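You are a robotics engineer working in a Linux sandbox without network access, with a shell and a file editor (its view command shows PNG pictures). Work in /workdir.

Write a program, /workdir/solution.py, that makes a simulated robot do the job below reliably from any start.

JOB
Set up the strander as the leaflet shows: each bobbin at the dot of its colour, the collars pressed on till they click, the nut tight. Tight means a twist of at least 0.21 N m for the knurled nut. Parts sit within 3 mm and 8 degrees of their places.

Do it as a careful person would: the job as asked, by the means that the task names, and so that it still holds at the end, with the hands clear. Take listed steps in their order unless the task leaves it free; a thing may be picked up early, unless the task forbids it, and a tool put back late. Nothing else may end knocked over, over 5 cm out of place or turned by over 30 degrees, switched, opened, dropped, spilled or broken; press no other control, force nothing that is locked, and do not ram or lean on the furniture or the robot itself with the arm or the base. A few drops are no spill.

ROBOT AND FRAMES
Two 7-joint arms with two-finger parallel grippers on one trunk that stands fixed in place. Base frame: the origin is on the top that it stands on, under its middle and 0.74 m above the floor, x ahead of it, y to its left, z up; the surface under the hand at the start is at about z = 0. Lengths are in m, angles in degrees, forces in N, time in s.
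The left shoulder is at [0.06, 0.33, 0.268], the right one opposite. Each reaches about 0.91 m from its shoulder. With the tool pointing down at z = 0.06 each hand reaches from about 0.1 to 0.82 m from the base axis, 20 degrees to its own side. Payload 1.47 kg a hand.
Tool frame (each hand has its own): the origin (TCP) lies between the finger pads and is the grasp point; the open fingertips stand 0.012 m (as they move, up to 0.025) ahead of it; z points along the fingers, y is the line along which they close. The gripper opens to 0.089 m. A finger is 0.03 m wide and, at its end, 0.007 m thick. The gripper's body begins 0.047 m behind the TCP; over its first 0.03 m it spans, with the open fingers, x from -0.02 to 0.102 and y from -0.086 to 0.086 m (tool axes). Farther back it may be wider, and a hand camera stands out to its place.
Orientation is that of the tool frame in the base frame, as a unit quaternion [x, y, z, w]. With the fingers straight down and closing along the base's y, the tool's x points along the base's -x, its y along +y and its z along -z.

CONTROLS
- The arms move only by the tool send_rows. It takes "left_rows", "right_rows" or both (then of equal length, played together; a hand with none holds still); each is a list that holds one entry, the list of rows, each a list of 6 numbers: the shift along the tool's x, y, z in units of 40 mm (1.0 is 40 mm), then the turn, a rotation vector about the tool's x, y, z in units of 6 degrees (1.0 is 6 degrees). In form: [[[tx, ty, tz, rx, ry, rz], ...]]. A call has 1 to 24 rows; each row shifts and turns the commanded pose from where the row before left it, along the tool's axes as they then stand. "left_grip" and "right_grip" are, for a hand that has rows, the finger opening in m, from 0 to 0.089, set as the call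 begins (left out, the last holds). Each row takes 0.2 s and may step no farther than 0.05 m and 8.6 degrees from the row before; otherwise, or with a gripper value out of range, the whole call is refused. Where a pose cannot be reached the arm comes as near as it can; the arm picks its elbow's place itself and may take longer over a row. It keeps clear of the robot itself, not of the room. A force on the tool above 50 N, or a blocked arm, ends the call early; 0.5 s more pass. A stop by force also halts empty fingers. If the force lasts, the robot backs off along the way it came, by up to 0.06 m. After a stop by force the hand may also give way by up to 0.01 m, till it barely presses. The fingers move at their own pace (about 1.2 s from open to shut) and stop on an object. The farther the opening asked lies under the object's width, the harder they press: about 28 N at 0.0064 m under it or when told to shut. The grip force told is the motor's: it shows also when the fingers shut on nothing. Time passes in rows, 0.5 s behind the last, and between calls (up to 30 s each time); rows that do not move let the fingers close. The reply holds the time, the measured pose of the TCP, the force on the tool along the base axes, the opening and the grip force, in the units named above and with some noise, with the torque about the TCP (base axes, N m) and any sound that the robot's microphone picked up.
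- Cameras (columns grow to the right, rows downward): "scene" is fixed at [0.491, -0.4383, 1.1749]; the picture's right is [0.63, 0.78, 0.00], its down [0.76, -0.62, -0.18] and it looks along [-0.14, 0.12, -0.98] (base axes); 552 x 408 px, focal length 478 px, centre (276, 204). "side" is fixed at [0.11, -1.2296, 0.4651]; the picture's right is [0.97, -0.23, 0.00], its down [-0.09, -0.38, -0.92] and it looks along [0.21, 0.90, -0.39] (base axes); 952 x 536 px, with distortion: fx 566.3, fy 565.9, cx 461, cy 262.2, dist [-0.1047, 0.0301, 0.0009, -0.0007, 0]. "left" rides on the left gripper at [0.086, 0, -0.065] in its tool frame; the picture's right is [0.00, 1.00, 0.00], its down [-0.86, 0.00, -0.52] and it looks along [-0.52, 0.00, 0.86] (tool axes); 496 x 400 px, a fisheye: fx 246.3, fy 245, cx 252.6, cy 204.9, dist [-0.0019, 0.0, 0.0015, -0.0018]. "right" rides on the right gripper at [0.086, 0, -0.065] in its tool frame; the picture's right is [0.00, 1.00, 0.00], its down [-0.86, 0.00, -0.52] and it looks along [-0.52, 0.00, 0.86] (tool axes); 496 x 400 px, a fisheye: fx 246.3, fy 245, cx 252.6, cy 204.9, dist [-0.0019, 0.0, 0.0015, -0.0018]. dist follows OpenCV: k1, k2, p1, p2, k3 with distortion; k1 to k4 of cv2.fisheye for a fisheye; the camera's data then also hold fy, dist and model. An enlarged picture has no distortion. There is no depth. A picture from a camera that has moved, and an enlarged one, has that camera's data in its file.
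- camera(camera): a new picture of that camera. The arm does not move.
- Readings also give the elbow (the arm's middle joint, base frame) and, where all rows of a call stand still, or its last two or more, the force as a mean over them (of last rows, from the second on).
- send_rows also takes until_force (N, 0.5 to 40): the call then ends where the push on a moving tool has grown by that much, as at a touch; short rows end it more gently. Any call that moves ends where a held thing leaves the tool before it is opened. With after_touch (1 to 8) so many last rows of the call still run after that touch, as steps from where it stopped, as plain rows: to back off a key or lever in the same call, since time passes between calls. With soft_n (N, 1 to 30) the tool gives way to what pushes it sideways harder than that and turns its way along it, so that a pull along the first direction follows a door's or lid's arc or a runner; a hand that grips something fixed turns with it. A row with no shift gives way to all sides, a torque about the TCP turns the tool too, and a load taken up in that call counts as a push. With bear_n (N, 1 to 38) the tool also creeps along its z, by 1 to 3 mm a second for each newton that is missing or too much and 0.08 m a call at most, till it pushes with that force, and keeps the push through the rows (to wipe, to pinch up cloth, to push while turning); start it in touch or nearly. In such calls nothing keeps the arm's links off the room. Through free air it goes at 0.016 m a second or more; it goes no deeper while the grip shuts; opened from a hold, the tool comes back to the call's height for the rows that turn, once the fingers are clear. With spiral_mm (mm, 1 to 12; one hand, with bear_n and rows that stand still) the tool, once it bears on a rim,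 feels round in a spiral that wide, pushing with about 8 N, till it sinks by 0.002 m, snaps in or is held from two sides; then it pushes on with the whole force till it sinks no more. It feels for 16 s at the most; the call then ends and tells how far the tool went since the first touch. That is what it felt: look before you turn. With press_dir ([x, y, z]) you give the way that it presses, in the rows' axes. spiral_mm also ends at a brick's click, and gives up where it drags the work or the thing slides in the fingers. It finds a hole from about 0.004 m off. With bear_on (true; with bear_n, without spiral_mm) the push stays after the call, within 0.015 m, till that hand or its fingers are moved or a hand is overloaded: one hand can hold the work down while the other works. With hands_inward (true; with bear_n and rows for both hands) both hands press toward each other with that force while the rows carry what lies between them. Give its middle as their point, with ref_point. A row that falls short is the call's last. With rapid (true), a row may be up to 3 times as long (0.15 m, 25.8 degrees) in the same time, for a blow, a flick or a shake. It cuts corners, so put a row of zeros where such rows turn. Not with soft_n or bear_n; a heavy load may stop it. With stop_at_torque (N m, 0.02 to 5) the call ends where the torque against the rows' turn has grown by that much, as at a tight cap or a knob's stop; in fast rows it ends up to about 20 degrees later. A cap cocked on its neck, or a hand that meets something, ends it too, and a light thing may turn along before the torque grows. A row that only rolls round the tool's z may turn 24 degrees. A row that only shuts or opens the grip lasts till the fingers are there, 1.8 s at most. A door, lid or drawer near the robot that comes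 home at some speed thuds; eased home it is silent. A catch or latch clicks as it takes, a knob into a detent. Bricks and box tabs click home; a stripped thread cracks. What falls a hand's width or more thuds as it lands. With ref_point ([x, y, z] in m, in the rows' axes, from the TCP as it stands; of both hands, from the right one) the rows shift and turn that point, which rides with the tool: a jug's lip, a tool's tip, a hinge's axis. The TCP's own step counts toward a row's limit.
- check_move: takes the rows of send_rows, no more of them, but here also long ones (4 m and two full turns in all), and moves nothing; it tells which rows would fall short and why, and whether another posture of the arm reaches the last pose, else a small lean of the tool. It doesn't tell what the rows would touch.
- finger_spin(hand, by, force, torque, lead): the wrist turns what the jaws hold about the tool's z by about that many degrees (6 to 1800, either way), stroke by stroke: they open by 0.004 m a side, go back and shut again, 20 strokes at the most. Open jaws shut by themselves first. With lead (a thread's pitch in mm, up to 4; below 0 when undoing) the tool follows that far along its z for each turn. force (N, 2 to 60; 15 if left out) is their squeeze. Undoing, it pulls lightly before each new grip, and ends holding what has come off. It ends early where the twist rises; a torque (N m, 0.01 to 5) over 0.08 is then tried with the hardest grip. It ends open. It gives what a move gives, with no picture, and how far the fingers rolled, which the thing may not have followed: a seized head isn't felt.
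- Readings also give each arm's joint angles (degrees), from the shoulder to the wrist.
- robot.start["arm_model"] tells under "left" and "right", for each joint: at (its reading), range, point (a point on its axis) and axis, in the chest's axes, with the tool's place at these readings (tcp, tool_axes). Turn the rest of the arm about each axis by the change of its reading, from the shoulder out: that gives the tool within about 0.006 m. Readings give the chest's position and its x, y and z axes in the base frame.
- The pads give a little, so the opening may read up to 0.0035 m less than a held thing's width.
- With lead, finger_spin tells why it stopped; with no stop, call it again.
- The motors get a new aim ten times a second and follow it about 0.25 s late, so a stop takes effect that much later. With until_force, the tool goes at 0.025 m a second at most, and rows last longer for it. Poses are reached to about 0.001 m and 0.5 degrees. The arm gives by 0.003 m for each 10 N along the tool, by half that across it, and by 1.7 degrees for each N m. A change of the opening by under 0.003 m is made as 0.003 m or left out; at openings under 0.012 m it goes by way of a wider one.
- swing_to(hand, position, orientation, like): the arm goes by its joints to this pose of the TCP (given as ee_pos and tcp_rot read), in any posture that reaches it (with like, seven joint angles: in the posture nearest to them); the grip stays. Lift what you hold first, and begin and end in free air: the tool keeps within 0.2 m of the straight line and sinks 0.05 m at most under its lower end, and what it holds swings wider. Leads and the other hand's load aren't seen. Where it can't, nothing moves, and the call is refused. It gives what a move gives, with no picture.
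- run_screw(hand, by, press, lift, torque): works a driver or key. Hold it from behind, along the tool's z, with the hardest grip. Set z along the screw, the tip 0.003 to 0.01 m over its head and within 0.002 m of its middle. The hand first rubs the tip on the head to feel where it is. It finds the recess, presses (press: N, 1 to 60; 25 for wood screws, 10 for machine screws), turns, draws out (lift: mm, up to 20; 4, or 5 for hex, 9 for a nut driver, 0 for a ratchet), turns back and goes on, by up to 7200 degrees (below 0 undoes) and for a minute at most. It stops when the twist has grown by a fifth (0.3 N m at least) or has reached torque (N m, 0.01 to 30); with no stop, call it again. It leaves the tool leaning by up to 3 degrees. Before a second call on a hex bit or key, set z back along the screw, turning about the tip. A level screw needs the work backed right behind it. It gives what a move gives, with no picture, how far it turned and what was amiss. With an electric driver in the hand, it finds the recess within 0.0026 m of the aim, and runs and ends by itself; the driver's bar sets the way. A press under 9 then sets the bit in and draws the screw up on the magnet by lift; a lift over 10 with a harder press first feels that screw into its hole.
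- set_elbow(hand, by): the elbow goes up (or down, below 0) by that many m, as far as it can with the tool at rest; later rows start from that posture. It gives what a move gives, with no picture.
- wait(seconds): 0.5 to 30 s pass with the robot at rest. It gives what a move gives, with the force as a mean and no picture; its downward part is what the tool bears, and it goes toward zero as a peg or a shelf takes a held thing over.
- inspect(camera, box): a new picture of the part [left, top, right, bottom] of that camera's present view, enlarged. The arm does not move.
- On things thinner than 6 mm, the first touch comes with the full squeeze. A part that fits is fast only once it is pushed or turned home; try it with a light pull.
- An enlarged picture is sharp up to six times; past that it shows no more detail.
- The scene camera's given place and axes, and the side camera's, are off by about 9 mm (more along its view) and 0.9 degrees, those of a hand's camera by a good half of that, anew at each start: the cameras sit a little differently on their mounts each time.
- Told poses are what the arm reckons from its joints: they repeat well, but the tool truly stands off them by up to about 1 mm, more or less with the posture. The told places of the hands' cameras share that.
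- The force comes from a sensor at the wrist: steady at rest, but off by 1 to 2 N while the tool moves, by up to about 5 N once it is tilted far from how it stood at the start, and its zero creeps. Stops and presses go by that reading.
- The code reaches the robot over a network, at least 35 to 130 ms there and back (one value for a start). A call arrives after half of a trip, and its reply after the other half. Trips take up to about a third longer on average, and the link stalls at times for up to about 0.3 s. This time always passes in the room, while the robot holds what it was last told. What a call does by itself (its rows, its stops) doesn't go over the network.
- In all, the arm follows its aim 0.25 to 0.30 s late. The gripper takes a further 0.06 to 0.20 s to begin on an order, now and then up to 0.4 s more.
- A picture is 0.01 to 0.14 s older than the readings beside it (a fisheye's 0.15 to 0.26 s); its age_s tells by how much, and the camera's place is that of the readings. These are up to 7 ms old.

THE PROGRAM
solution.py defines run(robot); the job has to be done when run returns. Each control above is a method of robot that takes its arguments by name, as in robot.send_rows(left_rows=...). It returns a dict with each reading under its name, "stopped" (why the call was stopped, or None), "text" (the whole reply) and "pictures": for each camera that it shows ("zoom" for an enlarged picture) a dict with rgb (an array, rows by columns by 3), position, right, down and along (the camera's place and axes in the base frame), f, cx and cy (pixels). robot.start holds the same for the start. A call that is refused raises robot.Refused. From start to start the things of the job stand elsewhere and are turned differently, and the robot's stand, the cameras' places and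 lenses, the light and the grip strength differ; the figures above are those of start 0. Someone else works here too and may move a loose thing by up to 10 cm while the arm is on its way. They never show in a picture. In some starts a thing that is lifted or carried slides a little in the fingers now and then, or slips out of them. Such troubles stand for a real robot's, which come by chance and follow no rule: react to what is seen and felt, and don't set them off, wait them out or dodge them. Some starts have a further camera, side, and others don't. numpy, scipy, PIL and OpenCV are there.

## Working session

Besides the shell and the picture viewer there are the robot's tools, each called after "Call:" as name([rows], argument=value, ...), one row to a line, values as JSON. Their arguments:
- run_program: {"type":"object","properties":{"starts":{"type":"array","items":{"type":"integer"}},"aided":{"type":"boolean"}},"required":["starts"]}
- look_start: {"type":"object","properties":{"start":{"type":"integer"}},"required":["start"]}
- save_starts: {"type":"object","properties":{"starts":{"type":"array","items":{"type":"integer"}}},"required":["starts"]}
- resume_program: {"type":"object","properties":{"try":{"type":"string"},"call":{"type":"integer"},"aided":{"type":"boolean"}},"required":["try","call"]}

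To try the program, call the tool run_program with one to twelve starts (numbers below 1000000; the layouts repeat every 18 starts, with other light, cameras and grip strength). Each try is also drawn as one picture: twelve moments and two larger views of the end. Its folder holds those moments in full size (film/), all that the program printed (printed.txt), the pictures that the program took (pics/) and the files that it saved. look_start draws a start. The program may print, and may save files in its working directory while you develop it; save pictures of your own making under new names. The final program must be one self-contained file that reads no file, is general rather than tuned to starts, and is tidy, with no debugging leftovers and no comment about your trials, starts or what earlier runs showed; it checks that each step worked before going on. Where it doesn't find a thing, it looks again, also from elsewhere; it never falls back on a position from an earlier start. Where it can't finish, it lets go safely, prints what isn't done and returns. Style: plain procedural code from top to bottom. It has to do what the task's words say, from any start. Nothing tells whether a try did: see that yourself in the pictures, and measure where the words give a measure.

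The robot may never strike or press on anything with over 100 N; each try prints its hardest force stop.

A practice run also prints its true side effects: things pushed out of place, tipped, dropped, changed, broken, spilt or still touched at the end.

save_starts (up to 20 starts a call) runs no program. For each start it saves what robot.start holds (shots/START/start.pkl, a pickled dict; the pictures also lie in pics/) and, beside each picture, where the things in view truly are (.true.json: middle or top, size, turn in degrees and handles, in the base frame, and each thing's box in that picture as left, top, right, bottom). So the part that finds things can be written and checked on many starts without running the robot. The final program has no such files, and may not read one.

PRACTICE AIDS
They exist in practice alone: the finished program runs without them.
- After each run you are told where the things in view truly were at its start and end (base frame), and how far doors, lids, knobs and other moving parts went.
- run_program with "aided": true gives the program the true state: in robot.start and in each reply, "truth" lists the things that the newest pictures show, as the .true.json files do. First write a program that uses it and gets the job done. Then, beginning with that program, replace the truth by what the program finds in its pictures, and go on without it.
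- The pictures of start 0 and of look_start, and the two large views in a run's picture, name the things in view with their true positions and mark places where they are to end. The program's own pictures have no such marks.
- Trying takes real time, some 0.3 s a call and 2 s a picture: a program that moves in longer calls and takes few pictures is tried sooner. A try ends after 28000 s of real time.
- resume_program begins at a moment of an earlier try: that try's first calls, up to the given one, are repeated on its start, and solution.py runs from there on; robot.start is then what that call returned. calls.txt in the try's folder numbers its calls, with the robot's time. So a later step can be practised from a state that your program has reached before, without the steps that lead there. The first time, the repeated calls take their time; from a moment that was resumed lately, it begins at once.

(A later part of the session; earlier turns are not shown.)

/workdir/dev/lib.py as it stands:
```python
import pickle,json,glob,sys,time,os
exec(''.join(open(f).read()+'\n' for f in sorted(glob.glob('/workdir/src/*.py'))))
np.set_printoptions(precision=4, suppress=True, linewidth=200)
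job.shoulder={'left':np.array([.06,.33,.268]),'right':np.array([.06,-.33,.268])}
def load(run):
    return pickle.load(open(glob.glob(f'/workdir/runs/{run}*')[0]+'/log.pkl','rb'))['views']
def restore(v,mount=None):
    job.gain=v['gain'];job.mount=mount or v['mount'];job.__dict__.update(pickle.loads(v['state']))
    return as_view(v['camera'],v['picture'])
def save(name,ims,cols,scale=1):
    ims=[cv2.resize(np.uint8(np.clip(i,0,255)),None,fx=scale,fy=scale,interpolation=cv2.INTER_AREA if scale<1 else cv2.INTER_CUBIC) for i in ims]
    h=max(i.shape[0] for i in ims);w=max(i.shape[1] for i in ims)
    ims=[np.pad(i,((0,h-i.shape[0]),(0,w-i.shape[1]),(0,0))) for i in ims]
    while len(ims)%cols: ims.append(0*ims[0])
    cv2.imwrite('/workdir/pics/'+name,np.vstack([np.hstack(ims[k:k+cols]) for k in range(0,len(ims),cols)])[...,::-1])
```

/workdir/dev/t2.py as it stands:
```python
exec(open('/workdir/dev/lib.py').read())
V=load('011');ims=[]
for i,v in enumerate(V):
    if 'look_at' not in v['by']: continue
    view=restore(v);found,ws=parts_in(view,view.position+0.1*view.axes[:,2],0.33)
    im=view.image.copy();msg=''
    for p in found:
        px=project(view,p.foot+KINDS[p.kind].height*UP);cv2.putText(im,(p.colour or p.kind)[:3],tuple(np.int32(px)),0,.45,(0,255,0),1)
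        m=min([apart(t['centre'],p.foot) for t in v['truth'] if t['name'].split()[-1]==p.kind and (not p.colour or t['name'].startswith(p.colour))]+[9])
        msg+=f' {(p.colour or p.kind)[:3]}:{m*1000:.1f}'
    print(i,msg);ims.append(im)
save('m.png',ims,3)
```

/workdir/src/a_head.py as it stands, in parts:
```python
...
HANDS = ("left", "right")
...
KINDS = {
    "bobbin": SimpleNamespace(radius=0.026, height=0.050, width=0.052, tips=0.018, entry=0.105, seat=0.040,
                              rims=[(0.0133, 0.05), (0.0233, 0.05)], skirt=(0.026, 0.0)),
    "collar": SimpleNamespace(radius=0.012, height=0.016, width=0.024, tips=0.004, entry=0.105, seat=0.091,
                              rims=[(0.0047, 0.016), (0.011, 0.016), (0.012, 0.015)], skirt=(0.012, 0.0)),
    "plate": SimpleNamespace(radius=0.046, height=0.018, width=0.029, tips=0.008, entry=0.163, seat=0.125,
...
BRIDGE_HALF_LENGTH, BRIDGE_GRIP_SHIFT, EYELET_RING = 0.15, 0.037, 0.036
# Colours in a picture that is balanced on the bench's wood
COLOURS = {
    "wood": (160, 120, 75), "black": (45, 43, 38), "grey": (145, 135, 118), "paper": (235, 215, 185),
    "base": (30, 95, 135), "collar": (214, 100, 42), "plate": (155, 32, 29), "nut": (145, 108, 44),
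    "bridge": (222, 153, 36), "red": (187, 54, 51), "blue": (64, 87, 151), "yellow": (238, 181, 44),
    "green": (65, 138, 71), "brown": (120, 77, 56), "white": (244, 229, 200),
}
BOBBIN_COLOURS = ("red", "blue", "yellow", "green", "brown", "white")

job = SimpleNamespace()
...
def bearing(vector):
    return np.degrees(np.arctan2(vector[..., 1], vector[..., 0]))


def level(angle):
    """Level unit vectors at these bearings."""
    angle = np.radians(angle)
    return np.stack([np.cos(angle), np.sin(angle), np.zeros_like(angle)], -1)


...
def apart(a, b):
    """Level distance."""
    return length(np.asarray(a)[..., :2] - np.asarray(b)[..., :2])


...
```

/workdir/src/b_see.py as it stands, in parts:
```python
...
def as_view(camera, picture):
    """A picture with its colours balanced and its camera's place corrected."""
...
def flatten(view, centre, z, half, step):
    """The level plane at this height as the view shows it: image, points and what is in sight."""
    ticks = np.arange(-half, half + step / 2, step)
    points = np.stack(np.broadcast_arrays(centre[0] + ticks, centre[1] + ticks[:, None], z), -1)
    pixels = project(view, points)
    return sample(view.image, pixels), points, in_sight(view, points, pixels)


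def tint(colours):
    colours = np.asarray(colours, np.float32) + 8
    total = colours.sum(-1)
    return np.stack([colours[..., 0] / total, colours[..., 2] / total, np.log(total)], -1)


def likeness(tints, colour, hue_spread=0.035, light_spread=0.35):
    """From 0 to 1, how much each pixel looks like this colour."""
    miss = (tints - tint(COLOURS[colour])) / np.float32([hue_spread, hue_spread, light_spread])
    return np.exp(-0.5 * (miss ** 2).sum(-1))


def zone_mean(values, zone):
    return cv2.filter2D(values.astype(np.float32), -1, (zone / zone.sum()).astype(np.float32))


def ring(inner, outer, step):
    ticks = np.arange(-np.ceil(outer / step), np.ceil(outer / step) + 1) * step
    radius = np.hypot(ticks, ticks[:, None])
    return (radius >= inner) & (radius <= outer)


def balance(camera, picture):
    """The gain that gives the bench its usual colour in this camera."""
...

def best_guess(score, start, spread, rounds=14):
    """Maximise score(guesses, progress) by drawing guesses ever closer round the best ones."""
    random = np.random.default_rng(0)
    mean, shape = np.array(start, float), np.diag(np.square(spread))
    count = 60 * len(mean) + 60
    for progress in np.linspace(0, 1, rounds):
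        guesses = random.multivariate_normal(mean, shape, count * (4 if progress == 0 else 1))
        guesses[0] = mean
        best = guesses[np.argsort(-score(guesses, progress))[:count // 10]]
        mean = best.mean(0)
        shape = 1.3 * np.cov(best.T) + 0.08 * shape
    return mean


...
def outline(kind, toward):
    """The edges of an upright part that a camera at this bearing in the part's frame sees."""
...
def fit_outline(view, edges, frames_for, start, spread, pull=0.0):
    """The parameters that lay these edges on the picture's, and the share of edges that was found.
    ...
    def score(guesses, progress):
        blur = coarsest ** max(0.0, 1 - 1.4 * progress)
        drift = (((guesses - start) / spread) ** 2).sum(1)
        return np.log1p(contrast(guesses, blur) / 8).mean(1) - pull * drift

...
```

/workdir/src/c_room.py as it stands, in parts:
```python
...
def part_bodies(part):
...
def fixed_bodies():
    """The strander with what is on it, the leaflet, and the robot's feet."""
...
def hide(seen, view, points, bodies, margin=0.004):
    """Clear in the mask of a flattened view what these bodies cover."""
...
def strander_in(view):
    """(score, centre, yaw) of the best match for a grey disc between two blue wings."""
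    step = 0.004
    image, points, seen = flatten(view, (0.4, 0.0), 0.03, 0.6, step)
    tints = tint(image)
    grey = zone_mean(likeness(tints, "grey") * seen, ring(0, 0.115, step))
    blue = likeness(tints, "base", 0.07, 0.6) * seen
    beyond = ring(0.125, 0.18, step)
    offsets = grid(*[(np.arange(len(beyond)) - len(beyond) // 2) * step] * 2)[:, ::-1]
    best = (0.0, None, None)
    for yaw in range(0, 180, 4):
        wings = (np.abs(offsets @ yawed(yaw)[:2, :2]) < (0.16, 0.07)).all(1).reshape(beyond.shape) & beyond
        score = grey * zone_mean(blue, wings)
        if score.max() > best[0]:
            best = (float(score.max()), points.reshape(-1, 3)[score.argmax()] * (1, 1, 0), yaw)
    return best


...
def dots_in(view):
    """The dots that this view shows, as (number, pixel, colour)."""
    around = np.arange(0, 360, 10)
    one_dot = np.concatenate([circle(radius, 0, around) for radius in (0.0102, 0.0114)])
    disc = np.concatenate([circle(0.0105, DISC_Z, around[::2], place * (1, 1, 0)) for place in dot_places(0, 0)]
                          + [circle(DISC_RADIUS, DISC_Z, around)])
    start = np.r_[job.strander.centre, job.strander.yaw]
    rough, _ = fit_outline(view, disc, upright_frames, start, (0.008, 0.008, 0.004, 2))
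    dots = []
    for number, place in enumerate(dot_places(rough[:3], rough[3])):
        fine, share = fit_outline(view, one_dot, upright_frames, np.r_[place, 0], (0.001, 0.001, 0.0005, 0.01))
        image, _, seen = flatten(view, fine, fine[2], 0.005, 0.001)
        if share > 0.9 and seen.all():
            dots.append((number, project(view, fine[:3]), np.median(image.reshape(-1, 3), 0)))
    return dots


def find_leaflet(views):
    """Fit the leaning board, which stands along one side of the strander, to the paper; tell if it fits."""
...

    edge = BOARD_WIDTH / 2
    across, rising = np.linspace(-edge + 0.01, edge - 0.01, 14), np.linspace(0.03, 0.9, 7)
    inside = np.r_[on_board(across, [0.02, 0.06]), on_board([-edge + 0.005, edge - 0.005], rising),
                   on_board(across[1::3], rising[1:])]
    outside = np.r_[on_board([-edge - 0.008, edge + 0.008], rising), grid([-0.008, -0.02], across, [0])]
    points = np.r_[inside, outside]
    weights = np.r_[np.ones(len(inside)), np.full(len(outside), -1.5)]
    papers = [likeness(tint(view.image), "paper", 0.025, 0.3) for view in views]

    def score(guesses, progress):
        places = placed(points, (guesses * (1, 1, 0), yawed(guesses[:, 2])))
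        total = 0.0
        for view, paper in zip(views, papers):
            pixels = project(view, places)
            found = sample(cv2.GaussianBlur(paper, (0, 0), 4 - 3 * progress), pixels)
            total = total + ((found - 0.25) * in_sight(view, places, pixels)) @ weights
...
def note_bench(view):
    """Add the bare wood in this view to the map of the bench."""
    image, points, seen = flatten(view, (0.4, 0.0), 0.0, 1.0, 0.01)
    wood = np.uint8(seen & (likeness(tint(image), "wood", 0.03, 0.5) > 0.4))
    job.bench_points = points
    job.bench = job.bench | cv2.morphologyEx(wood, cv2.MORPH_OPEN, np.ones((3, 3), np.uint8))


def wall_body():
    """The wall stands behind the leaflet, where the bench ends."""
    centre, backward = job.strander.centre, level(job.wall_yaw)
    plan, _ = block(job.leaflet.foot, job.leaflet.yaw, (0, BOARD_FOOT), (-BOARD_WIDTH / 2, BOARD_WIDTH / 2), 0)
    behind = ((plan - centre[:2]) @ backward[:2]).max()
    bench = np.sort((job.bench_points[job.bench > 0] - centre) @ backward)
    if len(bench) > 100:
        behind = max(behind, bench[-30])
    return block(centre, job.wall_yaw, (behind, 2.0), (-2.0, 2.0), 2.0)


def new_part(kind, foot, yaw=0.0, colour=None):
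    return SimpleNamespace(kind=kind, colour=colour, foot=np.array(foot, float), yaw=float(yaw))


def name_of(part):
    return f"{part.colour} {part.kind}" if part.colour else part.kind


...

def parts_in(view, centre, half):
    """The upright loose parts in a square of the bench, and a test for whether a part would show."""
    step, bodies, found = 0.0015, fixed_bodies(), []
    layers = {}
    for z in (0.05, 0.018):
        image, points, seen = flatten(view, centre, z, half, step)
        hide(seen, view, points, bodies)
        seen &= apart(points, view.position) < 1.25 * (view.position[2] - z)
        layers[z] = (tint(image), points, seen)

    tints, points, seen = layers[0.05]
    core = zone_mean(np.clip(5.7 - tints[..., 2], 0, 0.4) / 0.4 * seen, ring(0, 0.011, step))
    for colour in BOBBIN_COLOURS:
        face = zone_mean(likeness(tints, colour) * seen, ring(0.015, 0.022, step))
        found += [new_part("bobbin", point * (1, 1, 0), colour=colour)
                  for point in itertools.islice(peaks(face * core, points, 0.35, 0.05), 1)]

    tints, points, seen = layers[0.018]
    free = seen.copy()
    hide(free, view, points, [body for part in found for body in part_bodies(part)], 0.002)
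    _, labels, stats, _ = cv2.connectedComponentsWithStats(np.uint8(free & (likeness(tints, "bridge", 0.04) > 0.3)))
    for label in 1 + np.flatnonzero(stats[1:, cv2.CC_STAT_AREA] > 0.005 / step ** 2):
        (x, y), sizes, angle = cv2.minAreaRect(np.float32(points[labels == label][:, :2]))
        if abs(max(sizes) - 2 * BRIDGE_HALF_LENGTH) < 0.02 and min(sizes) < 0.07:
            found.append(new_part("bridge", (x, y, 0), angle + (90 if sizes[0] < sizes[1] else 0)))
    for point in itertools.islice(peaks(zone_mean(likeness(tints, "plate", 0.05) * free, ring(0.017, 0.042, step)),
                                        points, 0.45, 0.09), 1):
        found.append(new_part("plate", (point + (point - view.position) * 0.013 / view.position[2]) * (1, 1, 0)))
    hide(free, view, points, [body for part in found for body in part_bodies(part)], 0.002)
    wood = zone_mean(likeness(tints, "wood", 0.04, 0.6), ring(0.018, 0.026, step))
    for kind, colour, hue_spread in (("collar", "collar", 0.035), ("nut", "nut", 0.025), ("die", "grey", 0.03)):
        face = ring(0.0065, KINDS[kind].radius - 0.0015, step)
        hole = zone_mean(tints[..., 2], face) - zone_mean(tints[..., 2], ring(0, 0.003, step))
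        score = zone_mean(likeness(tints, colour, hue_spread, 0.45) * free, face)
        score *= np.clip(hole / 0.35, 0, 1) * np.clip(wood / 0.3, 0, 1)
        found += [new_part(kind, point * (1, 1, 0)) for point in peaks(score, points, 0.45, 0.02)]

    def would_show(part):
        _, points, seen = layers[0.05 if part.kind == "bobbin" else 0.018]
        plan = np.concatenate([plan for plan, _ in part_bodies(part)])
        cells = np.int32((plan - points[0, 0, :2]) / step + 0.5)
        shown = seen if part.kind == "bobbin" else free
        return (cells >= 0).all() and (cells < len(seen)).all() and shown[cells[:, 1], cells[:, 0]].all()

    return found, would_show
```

```bash
cd /workdir && cat > dev/t4.py <<'EOF'
exec(open('/workdir/dev/lib.py').read())
out={}
for d in sorted(glob.glob('shots/*')):
    s=pickle.load(open(d+'/start.pkl','rb'));job.gain={};job.mount={}
    job.gain={c:balance(c,s['pictures'][c]) for c in HANDS}
    for cam in HANDS:
        view=as_view(cam,s['pictures'][cam])
        for t in json.load(open(f'{d}/pics/000_{cam}.true.json'))['things']:
            k=t['name'].split()[-1];c=np.array(t['centre'])*(1,1,0);z={'plate':.005}.get(k,KINDS[k].height)
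            im,pts,seen=flatten(view,c,z,.03,.001)
            if not seen.all() or apart(c,view.position)>0.4: continue
            g,share=fit_outline(view,outline(k,bearing(view.position-c)-t['yaw']),upright_frames,np.r_[c,t['yaw']],(.006,.006,.0002,.5))
            if share<0.7: continue
            im,pts,seen=flatten(view,g,z,.05,.001);r=apart(pts,g)
            a,b={'bobbin':(.0155,.0215),'plate':(.02,.042),'bridge':(.0145,.018)}.get(k,(.007,.010))
            nm=t['name'].split()[0] if k=='bobbin' else k
            out.setdefault(nm,[]).append(np.median(im[(r>a)&(r<b)],0))
            out.setdefault(k+'_core',[]).append(np.median(im[(r<(.0115 if k=='bobbin' else .003))&(r>(.007 if k=='bobbin' else -1))],0))
            if k!='plate':out.setdefault('wood',[]).append(np.median(im[(r>.04)],0))
pickle.dump(out,open('dev/cols.pkl','wb'))
EOF
time python3 dev/t4.py; cat > dev/t5.py <<'EOF'
import pickle,numpy as np
out=pickle.load(open('dev/cols.pkl','rb'))
for k,v in out.items():
    v=np.array(v);u=v[:,0]-v[:,1:].mean(1);w=(v[:,1]-v[:,2])*.866
    P=lambda x:np.percentile(x,[0,5,50,95,100]).round().astype(int).tolist()
    print(f'{k:12s}{len(v):4d}',np.median(v,0).round(),'hue',P(np.degrees(np.arctan2(w,u))),'C',P(np.hypot(u,w)),'min',P(v.min(1)))
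EOF
python3 dev/t5.py
```

```text
red           47 [178.  51.  47.] hue [-2, 1, 1, 2, 3] C [107, 113, 130, 143, 145] min [44, 45, 47, 51, 53]
bobbin_core  207 [65. 59. 51.] hue [-179, -133, 36, 111, 160] C [1, 2, 12, 32, 44] min [30, 37, 51, 65, 73]
wood         608 [157. 118.  75.] hue [23, 27, 32, 34, 36] C [33, 54, 71, 79, 92] min [58, 64, 75, 87, 108]
yellow        40 [228. 173.  40.] hue [41, 43, 44, 44, 45] C [145, 154, 168, 183, 188] min [27, 32, 40, 57, 60]
green         33 [ 62. 134.  69.] hue [122, 122, 125, 126, 135] C [61, 62, 68, 75, 78] min [56, 57, 62, 68, 68]
brown         20 [114.  72.  51.] hue [19, 19, 19, 19, 19] C [48, 48, 54, 60, 60] min [45, 45, 51, 61, 73]
white         40 [232. 215. 191.] hue [24, 36, 39, 40, 41] C [11, 33, 37, 40, 41] min [182, 182, 191, 205, 238]
plate         42 [163.  37.  33.] hue [-1, 1, 2, 2, 3] C [113, 116, 128, 134, 136] min [29, 30, 33, 38, 44]
plate_core    42 [91. 80. 73.] hue [9, 12, 24, 31, 35] C [5, 7, 20, 37, 52] min [1, 2, 73, 122, 138]
bridge        33 [219. 154.  35.] hue [37, 38, 39, 40, 41] C [147, 149, 159, 178, 182] min [25, 26, 35, 46, 57]
bridge_core   33 [63. 39.  7.] hue [27, 29, 35, 37, 39] C [22, 24, 52, 74, 78] min [0, 2, 7, 18, 22]
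die           32 [147. 131. 113.] hue [29, 30, 33, 37, 38] C [25, 25, 30, 34, 34] min [90, 94, 113, 133, 142]
die_core      32 [21. 17. 13.] hue [6, 13, 30, 41, 46] C [0, 1, 7, 16, 21] min [0, 0, 13, 52, 79]
collar       311 [211. 102.  44.] hue [-145, 19, 20, 21, 33] C [22, 121, 145, 159, 168] min [10, 38, 44, 59, 83]
collar_core  311 [107.  30.   2.] hue [-153, 5, 15, 19, 29] C [30, 54, 93, 128, 137] min [0, 0, 2, 15, 107]
blue          27 [ 58.  82. 143.] hue [-136, -136, -136, -134, -133] C [61, 63, 75, 84, 86] min [48, 51, 58, 69, 72]
nut           25 [142. 107.  43.] hue [38, 38, 40, 42, 43] C [73, 77, 87, 93, 94] min [37, 38, 43, 45, 45]
nut_core      25 [78. 53. 10.] hue [25, 33, 40, 43, 45] C [35, 53, 62, 68, 74] min [2, 3, 10, 23, 24]
real	2m48.971s
user	2m45.047s
sys	0m5.230s
```

```bash
cd /workdir && python3 - <<'EOF'
import re
p='/workdir/src/b_see.py';s=open(p).read()
a=s.index('def tint(');b=s.index('def zone_mean')
s=s[:a]+'''def tint(colours):
    """Colours as a point of the colour wheel, which glare leaves alone, and the white that is in them."""
    red, green, blue = np.moveaxis(np.asarray(colours, np.float32), -1, 0)
    return np.stack([red - (green + blue) / 2, 0.866 * (green - blue), np.minimum(np.minimum(red, green), blue)], -1)


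def likeness(tints, colour, slack=1.0):
    """From 0 to 1, how much each pixel looks like this colour."""
    x, y, white = tint(COLOURS[colour])
    strength = np.hypot(x, y)
    paler = (strength - (tints[..., 0] * x + tints[..., 1] * y) / strength) / (6 + 0.2 * strength)
    off_hue = (tints[..., 1] * x - tints[..., 0] * y) / strength / (3.5 + 0.025 * strength)
    return np.exp(-0.5 * (paler ** 2 + off_hue ** 2 + ((tints[..., 2] - white - 15) / 55) ** 2) / slack ** 2)


'''+s[b:]
s=s.replace('''def best_guess(score, start, spread, rounds=14):''','''def best_guess(score, start, spread, rounds=12):''')
s=s.replace('''    count = 60 * len(mean) + 60
''','''    count = 20 * np.count_nonzero(spread) ** 2 // 2 + 60
''').replace('20 * np.count_nonzero(spread) ** 2 // 2 + 60','60 + 12 * np.count_nonzero(spread) ** 2')
s=s.replace('''        drift = (((guesses - start) / spread) ** 2).sum(1)''','''        drift = (((guesses - start) / np.maximum(spread, 1e-6)) ** 2).sum(1)''')
open(p,'w').write(s)

p='/workdir/src/a_head.py';s=open(p).read()
a=s.index('COLOURS = {');b=s.index('BOBBIN_COLOURS')
s=s[:a]+'''COLOURS = {
    "wood": (160, 120, 75), "black": (52, 49, 44), "grey": (147, 133, 116), "paper": (228, 212, 188),
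    "base": (30, 95, 135), "collar": (211, 102, 44), "plate": (163, 37, 33), "nut": (142, 107, 43),
    "bridge": (219, 154, 35), "red": (178, 51, 47), "blue": (58, 82, 143), "yellow": (228, 173, 40),
    "green": (62, 134, 69), "brown": (114, 72, 51), "white": (232, 215, 191),
}
'''+s[b:]
open(p,'w').write(s)

p='/workdir/src/c_room.py';s=open(p).read()
s=s.replace('likeness(tints, "base", 0.07, 0.6)','likeness(tints, "base", 2)').replace('grey = zone_mean(likeness(tints, "grey") * seen','grey = zone_mean(likeness(tints, "grey", 1.5) * seen')
s=s.replace('(0.001, 0.001, 0.0005, 0.01)','(0.001, 0.001, 0.0005, 0)')
s=s.replace('likeness(tint(view.image), "paper", 0.025, 0.3)','likeness(tint(view.image), "paper")')
s=s.replace('likeness(tint(image), "wood", 0.03, 0.5)','likeness(tint(image), "wood", 1.3)')
a=s.index('def parts_in(')
s=s[:a]+'''def parts_in(view, centre, half):
    """The upright loose parts in a square of the bench, and a test for whether a part would show."""
    step, bodies, found = 0.0015, fixed_bodies(), []
    layers = {}
    for z in (0.05, 0.018):
        image, points, seen = flatten(view, centre, z, half, step)
        hide(seen, view, points, bodies)
        seen &= apart(points, view.position) < 1.25 * (view.position[2] - z)
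        layers[z] = (tint(image), points, seen)

    tints, points, seen = layers[0.05]
    core = zone_mean(likeness(tints, "black", 1.6) * (tints[..., 2] < 100) * seen, ring(0, 0.011, step))
    for colour in BOBBIN_COLOURS:
        face = zone_mean(likeness(tints, colour, 1.3) * seen, ring(0.0155, 0.0215, step))
        found += [new_part("bobbin", point * (1, 1, 0), colour=colour) for point in peaks(face * core, points, 0.25, 0.05)]

    tints, points, seen = layers[0.018]
    free = seen.copy()
    hide(free, view, points, [body for part in found for body in part_bodies(part)], 0.002)
    _, labels, stats, _ = cv2.connectedComponentsWithStats(np.uint8(free & (likeness(tints, "bridge", 1.3) > 0.3)))
    for label in 1 + np.flatnonzero(stats[1:, cv2.CC_STAT_AREA] > 0.005 / step ** 2):
        (x, y), sizes, angle = cv2.minAreaRect(np.float32(points[labels == label][:, :2]))
        if abs(max(sizes) - 2 * BRIDGE_HALF_LENGTH) < 0.02 and min(sizes) < 0.07:
            found.append(new_part("bridge", (x, y, 0), angle + (90 if sizes[0] < sizes[1] else 0)))
    for point in peaks(zone_mean(likeness(tints, "plate", 1.3) * free, ring(0.017, 0.042, step)), points, 0.45, 0.09):
        found.append(new_part("plate", (point + (point - view.position) * 0.013 / view.position[2]) * (1, 1, 0)))
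    hide(free, view, points, [body for part in found for body in part_bodies(part)], 0.002)
    wood = zone_mean(likeness(tints, "wood", 2), ring(0.018, 0.026, step))
    light = np.log(tints[..., 2] + np.hypot(tints[..., 0], tints[..., 1]) + 10)
    for kind, colour, slack in (("collar", "collar", 1.3), ("nut", "nut", 1.0), ("die", "grey", 1.5)):
        face = ring(0.0065, KINDS[kind].radius - 0.0015, step)
        hole = zone_mean(light, face) - zone_mean(light, ring(0, 0.003, step))
        score = zone_mean(likeness(tints, colour, slack) * free, face)
        score *= np.tanh(hole / 0.4) * np.clip(wood / 0.35, 0, 1)
        found += [new_part(kind, point * (1, 1, 0)) for point in peaks(score, points, 0.3, 0.022)]

    def would_show(part):
        _, points, seen = layers[0.05 if part.kind == "bobbin" else 0.018]
        plan = np.concatenate([plan for plan, _ in part_bodies(part)])
        cells = np.int32((plan - points[0, 0, :2]) / step + 0.5)
        shown = seen if part.kind == "bobbin" else free
        return (cells >= 0).all() and (cells < len(seen)).all() and shown[cells[:, 1], cells[:, 0]].all()

    return found, would_show
'''
open(p,'w').write(s)
EOF
python3 dev/t2.py
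cat > dev/t1.py <<'EOF'
exec(open('/workdir/dev/lib.py').read())
LAY=pickle.load(open('dev/lay.pkl','rb'));ref=pickle.load(open('dev/str.pkl','rb'))
_peaks=peaks;SC={}
def peaks(score,points,least,spacing):
    for p in _peaks(score,points,least,spacing):
        SC['last'].append(float(score[(points==p).all(-1)][0]));yield p
stat={};lines=[];crops=[]
for n in sorted(int(d[6:]) for d in glob.glob('shots/*')):
    d=f'shots/{n}';s=pickle.load(open(d+'/start.pkl','rb'))
    job.gain={};job.mount={};job.seated=[];job.bench=0
    cams=('scene',)+HANDS
    job.gain={c:balance(c,s['pictures'][c]) for c in cams}
    V=[as_view(c,s['pictures'][c]) for c in cams]
    F=[strander_in(v) for v in V];sc,c,yaw=max(F,key=lambda f:f[0]);job.strander=SimpleNamespace(centre=c,yaw=yaw)
    ok=find_leaflet(V)
    for v in V: note_bench(v)
    w=(wall_body()[0][0]-c[:2])@level(job.wall_yaw)[:2]
    T=LAY[n%18];msg=''
    for v in V[1:]:
        SC['last']=[];found,ws=parts_in(v,v.position,0.45)
        for p,sc_ in zip([p for p in found if p.kind!='bridge'],SC['last']):
            m=[apart(t['centre'],p.foot) for t in T if t['name'].split()[-1]==p.kind and (not p.colour or t['name'].startswith(p.colour))]
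            stat.setdefault((p.colour or p.kind,min(m)<0.03),[]).append(sc_)
            if min(m)>0.03: msg+=f' FALSE {name_of(p)} {sc_:.2f}';crops.append(flatten(v,p.foot,KINDS[p.kind].height,.05,.001)[0])
        for t in T:
            p=new_part(t['name'].split()[-1],np.array(t['centre'])*(1,1,0),t['yaw'])
            if ws(p) and not any(f.kind==p.kind and apart(f.foot,p.foot)<0.03 for f in found): msg+=f" MISS {t['name'][:12]} {apart(p.foot,v.position):.2f}";crops.append(flatten(v,p.foot,KINDS[p.kind].height,.05,.001)[0])
    lines.append(f"{n}:{sc:.2f}/{min(f[0] for f in F):.2f} e{apart(c,ref[n%18])*1000:.0f} {'' if ok else 'NOLEAF'}w{w:.2f}{msg}")
print(' | '.join(lines))
for k,v in sorted(stat.items()): print(k,len(v),np.percentile(v,[0,10,50,100]).round(2))
save('m.png',crops,12)
EOF
time python3 dev/t1.py
```

```text
16  red:0.5 blu:1.1 yel:1.2 gre:1.7 bro:0.3 whi:1.2
17  col:2.0 col:3.1 col:2.2 col:3.8 col:3.1 col:5.2 nut:2.0 die:1.6
18  bri:1.8 col:3.6 col:2.2 col:2.2 col:1.8 col:1.2 col:1.5 die:3.0
19  blu:1.5 yel:1.0 bro:1.0 whi:1.0
20  red:0.6 whi:1.0 col:1.0 die:449.8
21  red:1.4 gre:1.4 col:2.5 col:3.9 col:2.5 col:3.5 col:3.3 die:1.5
22  gre:2.0 die:930.7 die:941.2
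23  pla:1.2 col:1.5 col:1.1 col:2.6 col:4.2 die:1.0 die:477.1 die:458.3
24  blu:4.1 yel:2.0 bro:2.6 whi:2.6 die:518.6 die:927.0
0:0.37/0.25 e4 w0.44 FALSE die 0.32 FALSE die 0.30 FALSE die 0.35 FALSE die 0.34 | 1:0.37/0.10 e4 w0.44 FALSE die 0.41 FALSE die 0.41 FALSE die 0.37 FALSE die 0.34 FALSE die 0.40 FALSE die 0.39 FALSE die 0.33 FALSE die 0.33 FALSE die 0.32 | 2:0.31/0.29 e4 w0.45 FALSE die 0.34 FALSE die 0.33 | 3:0.31/0.26 e29 w0.44 FALSE die 0.49 | 4:0.33/0.32 e22 w0.46 | 5:0.35/0.28 e0 w0.47 FALSE die 0.32 | 6:0.29/0.18 e27 w0.45 FALSE die 0.41 FALSE die 0.35 FALSE die 0.31 FALSE die 0.31 | 7:0.33/0.28 e6 w0.38 | 8:0.33/0.27 e0 w0.44 | 9:0.37/0.24 e0 w0.44 FALSE die 0.33 FALSE die 0.37 | 10:0.28/0.25 e9 w0.40 FALSE die 0.38 FALSE die 0.32 FALSE red bobbin 0.30 FALSE die 0.36 FALSE die 0.35 FALSE die 0.33 | 11:0.37/0.09 e4 w0.45 FALSE die 0.33 FALSE die 0.31 FALSE die 0.37 FALSE die 0.31 | 12:0.34/0.29 e33 w0.46 FALSE die 0.43 | 13:0.38/0.09 e4 w0.45 FALSE die 0.30 FALSE die 0.50 FALSE die 0.43 FALSE die 0.40 FALSE die 0.34 FALSE die 0.34 | 14:0.32/0.06 e13 w0.45 | 15:0.34/0.16 e29 w0.63 | 16:0.29/0.19 e20 w0.45 FALSE die 0.42 FALSE die 0.40 | 17:0.33/0.25 e0 w0.45 FALSE die 0.34 FALSE die 0.38 FALSE die 0.32 FALSE die 0.30 | 18:0.33/0.30 e45 w0.44 FALSE die 0.34 FALSE die 0.31 MISS red core bob 0.38 MISS red core bob 0.38 | 19:0.35/0.15 e22 w0.45 FALSE die 0.36 FALSE die 0.34 MISS locking coll 0.43 | 20:0.34/0.27 e30 w0.46 FALSE die 0.35 FALSE die 0.30 FALSE die 0.32 FALSE die 0.30 | 21:0.36/0.25 e8 w0.45 | 22:0.34/0.29 e0 w0.44 FALSE die 0.35 FALSE die 0.38 FALSE die 0.34 FALSE die 0.33 | 23:0.32/0.27 e9 w0.45 FALSE die 0.33 FALSE die 0.31 FALSE nut 0.35 FALSE die 0.38 | 24:0.33/0.28 e6 w0.45 FALSE die 0.32 FALSE die 0.31 FALSE die 0.30 FALSE die 0.30 FALSE die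 0.45 FALSE die 0.31 | 25:0.31/0.27 e16 w0.46 FALSE die 0.43 FALSE die 0.58 FALSE die 0.43 FALSE die 0.36 FALSE die 0.35 FALSE die 0.33 FALSE die 0.31 | 26:0.32/0.29 e34 w0.43 FALSE die 0.30 FALSE die 0.40 FALSE die 0.34 FALSE die 0.32 FALSE die 0.31 | 27:0.30/0.24 e28 w0.45 FALSE die 0.35 FALSE die 0.34 FALSE die 0.33 FALSE die 0.33 MISS red core bob 0.42 | 28:0.28/0.27 e13 w0.45 FALSE die 0.34 FALSE die 0.32 FALSE die 0.30 FALSE red bobbin 0.26 | 29:0.36/0.09 e20 w0.44 FALSE die 0.38 FALSE die 0.33 FALSE die 0.30 FALSE die 0.37 FALSE die 0.36 FALSE die 0.34 | 30:0.35/0.18 e4 w0.45 FALSE die 0.42 FALSE die 0.40 FALSE die 0.37 FALSE die 0.39 FALSE die 0.32 | 31:0.34/0.15 e6 w0.46 FALSE die 0.39 MISS locking coll 0.46 MISS locking coll 0.40 | 32:0.31/0.28 e6 w0.44 FALSE die 0.30 FALSE die 0.43 FALSE die 0.33 FALSE die 0.32 | 33:0.39/0.11 e16 w0.44 | 34:0.27/0.19 e22 w0.44 FALSE die 0.35 FALSE die 0.32 | 35:0.30/0.24 e38 w0.47 FALSE die 0.40 FALSE die 0.38 FALSE die 0.30 | 36:0.37/0.23 e24 w0.44 FALSE die 0.37 FALSE die 0.36 | 37:0.36/0.14 e23 w0.44 FALSE die 0.36 FALSE die 0.40 FALSE die 0.35 FALSE die 0.35 MISS locking coll 0.43 | 38:0.29/0.23 e20 w0.45 FALSE die 0.35 FALSE die 0.59 FALSE die 0.40 FALSE die 0.39 FALSE die 0.39 | 39:0.34/0.23 e4 w0.43 FALSE die 0.35 MISS red core bob 0.47 MISS blue core bo 0.42 MISS red core bob 0.47 MISS blue core bo 0.43 | 51:0.36/0.15 e0 w0.44 FALSE die 0.35 FALSE die 0.42 FALSE die 0.41 FALSE die 0.39 | 1000:0.28/0.08 e9 w0.45 FALSE die 0.36 FALSE die 0.35 MISS green core b 0.29 MISS white core b 0.12
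('blue', np.True_) 37 [0.26 0.43 0.62 0.83]
('brown', np.True_) 29 [0.29 0.53 0.78 0.85]
('collar', np.True_) 357 [0.3  0.52 0.83 0.97]
('die', np.False_) 124 [0.3  0.31 0.35 0.59]
('die', np.True_) 41 [0.59 0.79 0.88 0.96]
('green', np.True_) 33 [0.25 0.35 0.48 0.78]
('nut', np.False_) 1 [0.35 0.35 0.35 0.35]
('nut', np.True_) 40 [0.42 0.54 0.77 0.88]
('plate', np.True_) 56 [0.48 0.67 0.74 0.81]
('red', np.False_) 2 [0.26 0.26 0.28 0.3 ]
('red', np.True_) 54 [0.25 0.3  0.48 0.74]
('white', np.True_) 54 [0.29 0.62 0.78 0.88]
('yellow', np.True_) 42 [0.3  0.44 0.55 0.79]
real	1m59.743s
user	1m55.137s
sys	0m5.199s
```

```bash
cd /workdir && python3 - <<'EOF'
p='/workdir/src/c_room.py';s=open(p).read()
s=s.replace('''    core = zone_mean(likeness(tints, "black", 1.6) * (tints[..., 2] < 100) * seen, ring(0, 0.011, step))''','''    core = zone_mean(np.clip((115 - lightness(tints)) / 30, 0, 1) * seen, ring(0, 0.011, step))''')
s=s.replace('peaks(face * core, points, 0.25, 0.05)]','peaks(face * core, points, 0.4, 0.05)]')
s=s.replace('''np.log(tints[..., 2] + np.hypot(tints[..., 0], tints[..., 1]) + 10)''','np.log(lightness(tints) + 10)')
s=s.replace('''for kind, colour, slack in (("collar", "collar", 1.3), ("nut", "nut", 1.0), ("die", "grey", 1.5)):''','''for kind, colour, slack, contrast in (("collar", "collar", 1.3, 0.3), ("nut", "nut", 1.0, 0.4), ("die", "grey", 1.3, 1.0)):''')
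s=s.replace('np.tanh(hole / 0.4)','np.tanh(hole / contrast)').replace('peaks(score, points, 0.3, 0.022)','peaks(score, points, 0.4, 0.022)')
s=s.replace('''    bench = np.sort((job.bench_points[job.bench > 0] - centre) @ backward)
    if len(bench) > 100:
        behind = max(behind, bench[-30])
''','''    bench = (job.bench_points[job.bench > 0] - centre) @ backward
    while np.count_nonzero(np.abs(bench - behind - 0.015) < 0.005) > 12:
        behind += 0.005
''')
open(p,'w').write(s)
p='/workdir/src/b_see.py';s=open(p).read()
s=s.replace('''def likeness(''','''def lightness(tints):
    return np.hypot(tints[..., 0], tints[..., 1]) + tints[..., 2]


def likeness(''')
open(p,'w').write(s)
EOF
sed -i 's/lines.append(f"{n}:.*$/lines.append(f"{n}:w{w:.2f}{msg}")/' dev/t1.py; python3 dev/t1.py
```

```text
0:w0.44 | 1:w0.44 | 2:w0.45 MISS locking coll 0.40 | 3:w0.44 | 4:w0.46 | 5:w0.47 | 6:w0.45 | 7:w0.36 | 8:w0.45 | 9:w0.44 | 10:w0.40 | 11:w0.45 | 12:w0.45 | 13:w0.44 | 14:w0.45 FALSE brown bobbin 0.42 | 15:w0.43 | 16:w0.45 | 17:w0.45 | 18:w0.44 | 19:w0.45 MISS locking coll 0.43 | 20:w0.46 | 21:w0.45 | 22:w0.44 MISS locking coll 0.29 | 23:w0.45 | 24:w0.45 | 25:w0.45 | 26:w0.42 | 27:w0.45 | 28:w0.45 FALSE brown bobbin 0.54 | 29:w0.44 | 30:w0.45 | 31:w0.46 MISS locking coll 0.46 MISS locking coll 0.40 | 32:w0.42 | 33:w0.44 | 34:w0.42 | 35:w0.47 FALSE brown bobbin 0.43 | 36:w0.44 MISS closing die 0.44 MISS closing die 0.44 | 37:w0.42 MISS locking coll 0.43 | 38:w0.45 FALSE brown bobbin 0.42 | 39:w0.43 | 51:w0.43 | 1000:w0.45 MISS green core b 0.29 MISS white core b 0.12
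('blue', np.True_) 39 [0.45 0.68 0.89 0.97]
('brown', np.False_) 4 [0.42 0.42 0.43 0.54]
('brown', np.True_) 28 [0.47 0.64 0.94 0.97]
('collar', np.True_) 350 [0.41 0.63 0.89 0.97]
('die', np.True_) 38 [0.48 0.55 0.79 0.91]
('green', np.True_) 34 [0.63 0.82 0.88 0.94]
('nut', np.True_) 40 [0.42 0.54 0.77 0.88]
('plate', np.True_) 58 [0.48 0.67 0.74 0.81]
('red', np.True_) 58 [0.52 0.74 0.87 0.95]
('white', np.True_) 53 [0.57 0.68 0.87 0.96]
('yellow', np.True_) 42 [0.71 0.82 0.91 0.97]
```

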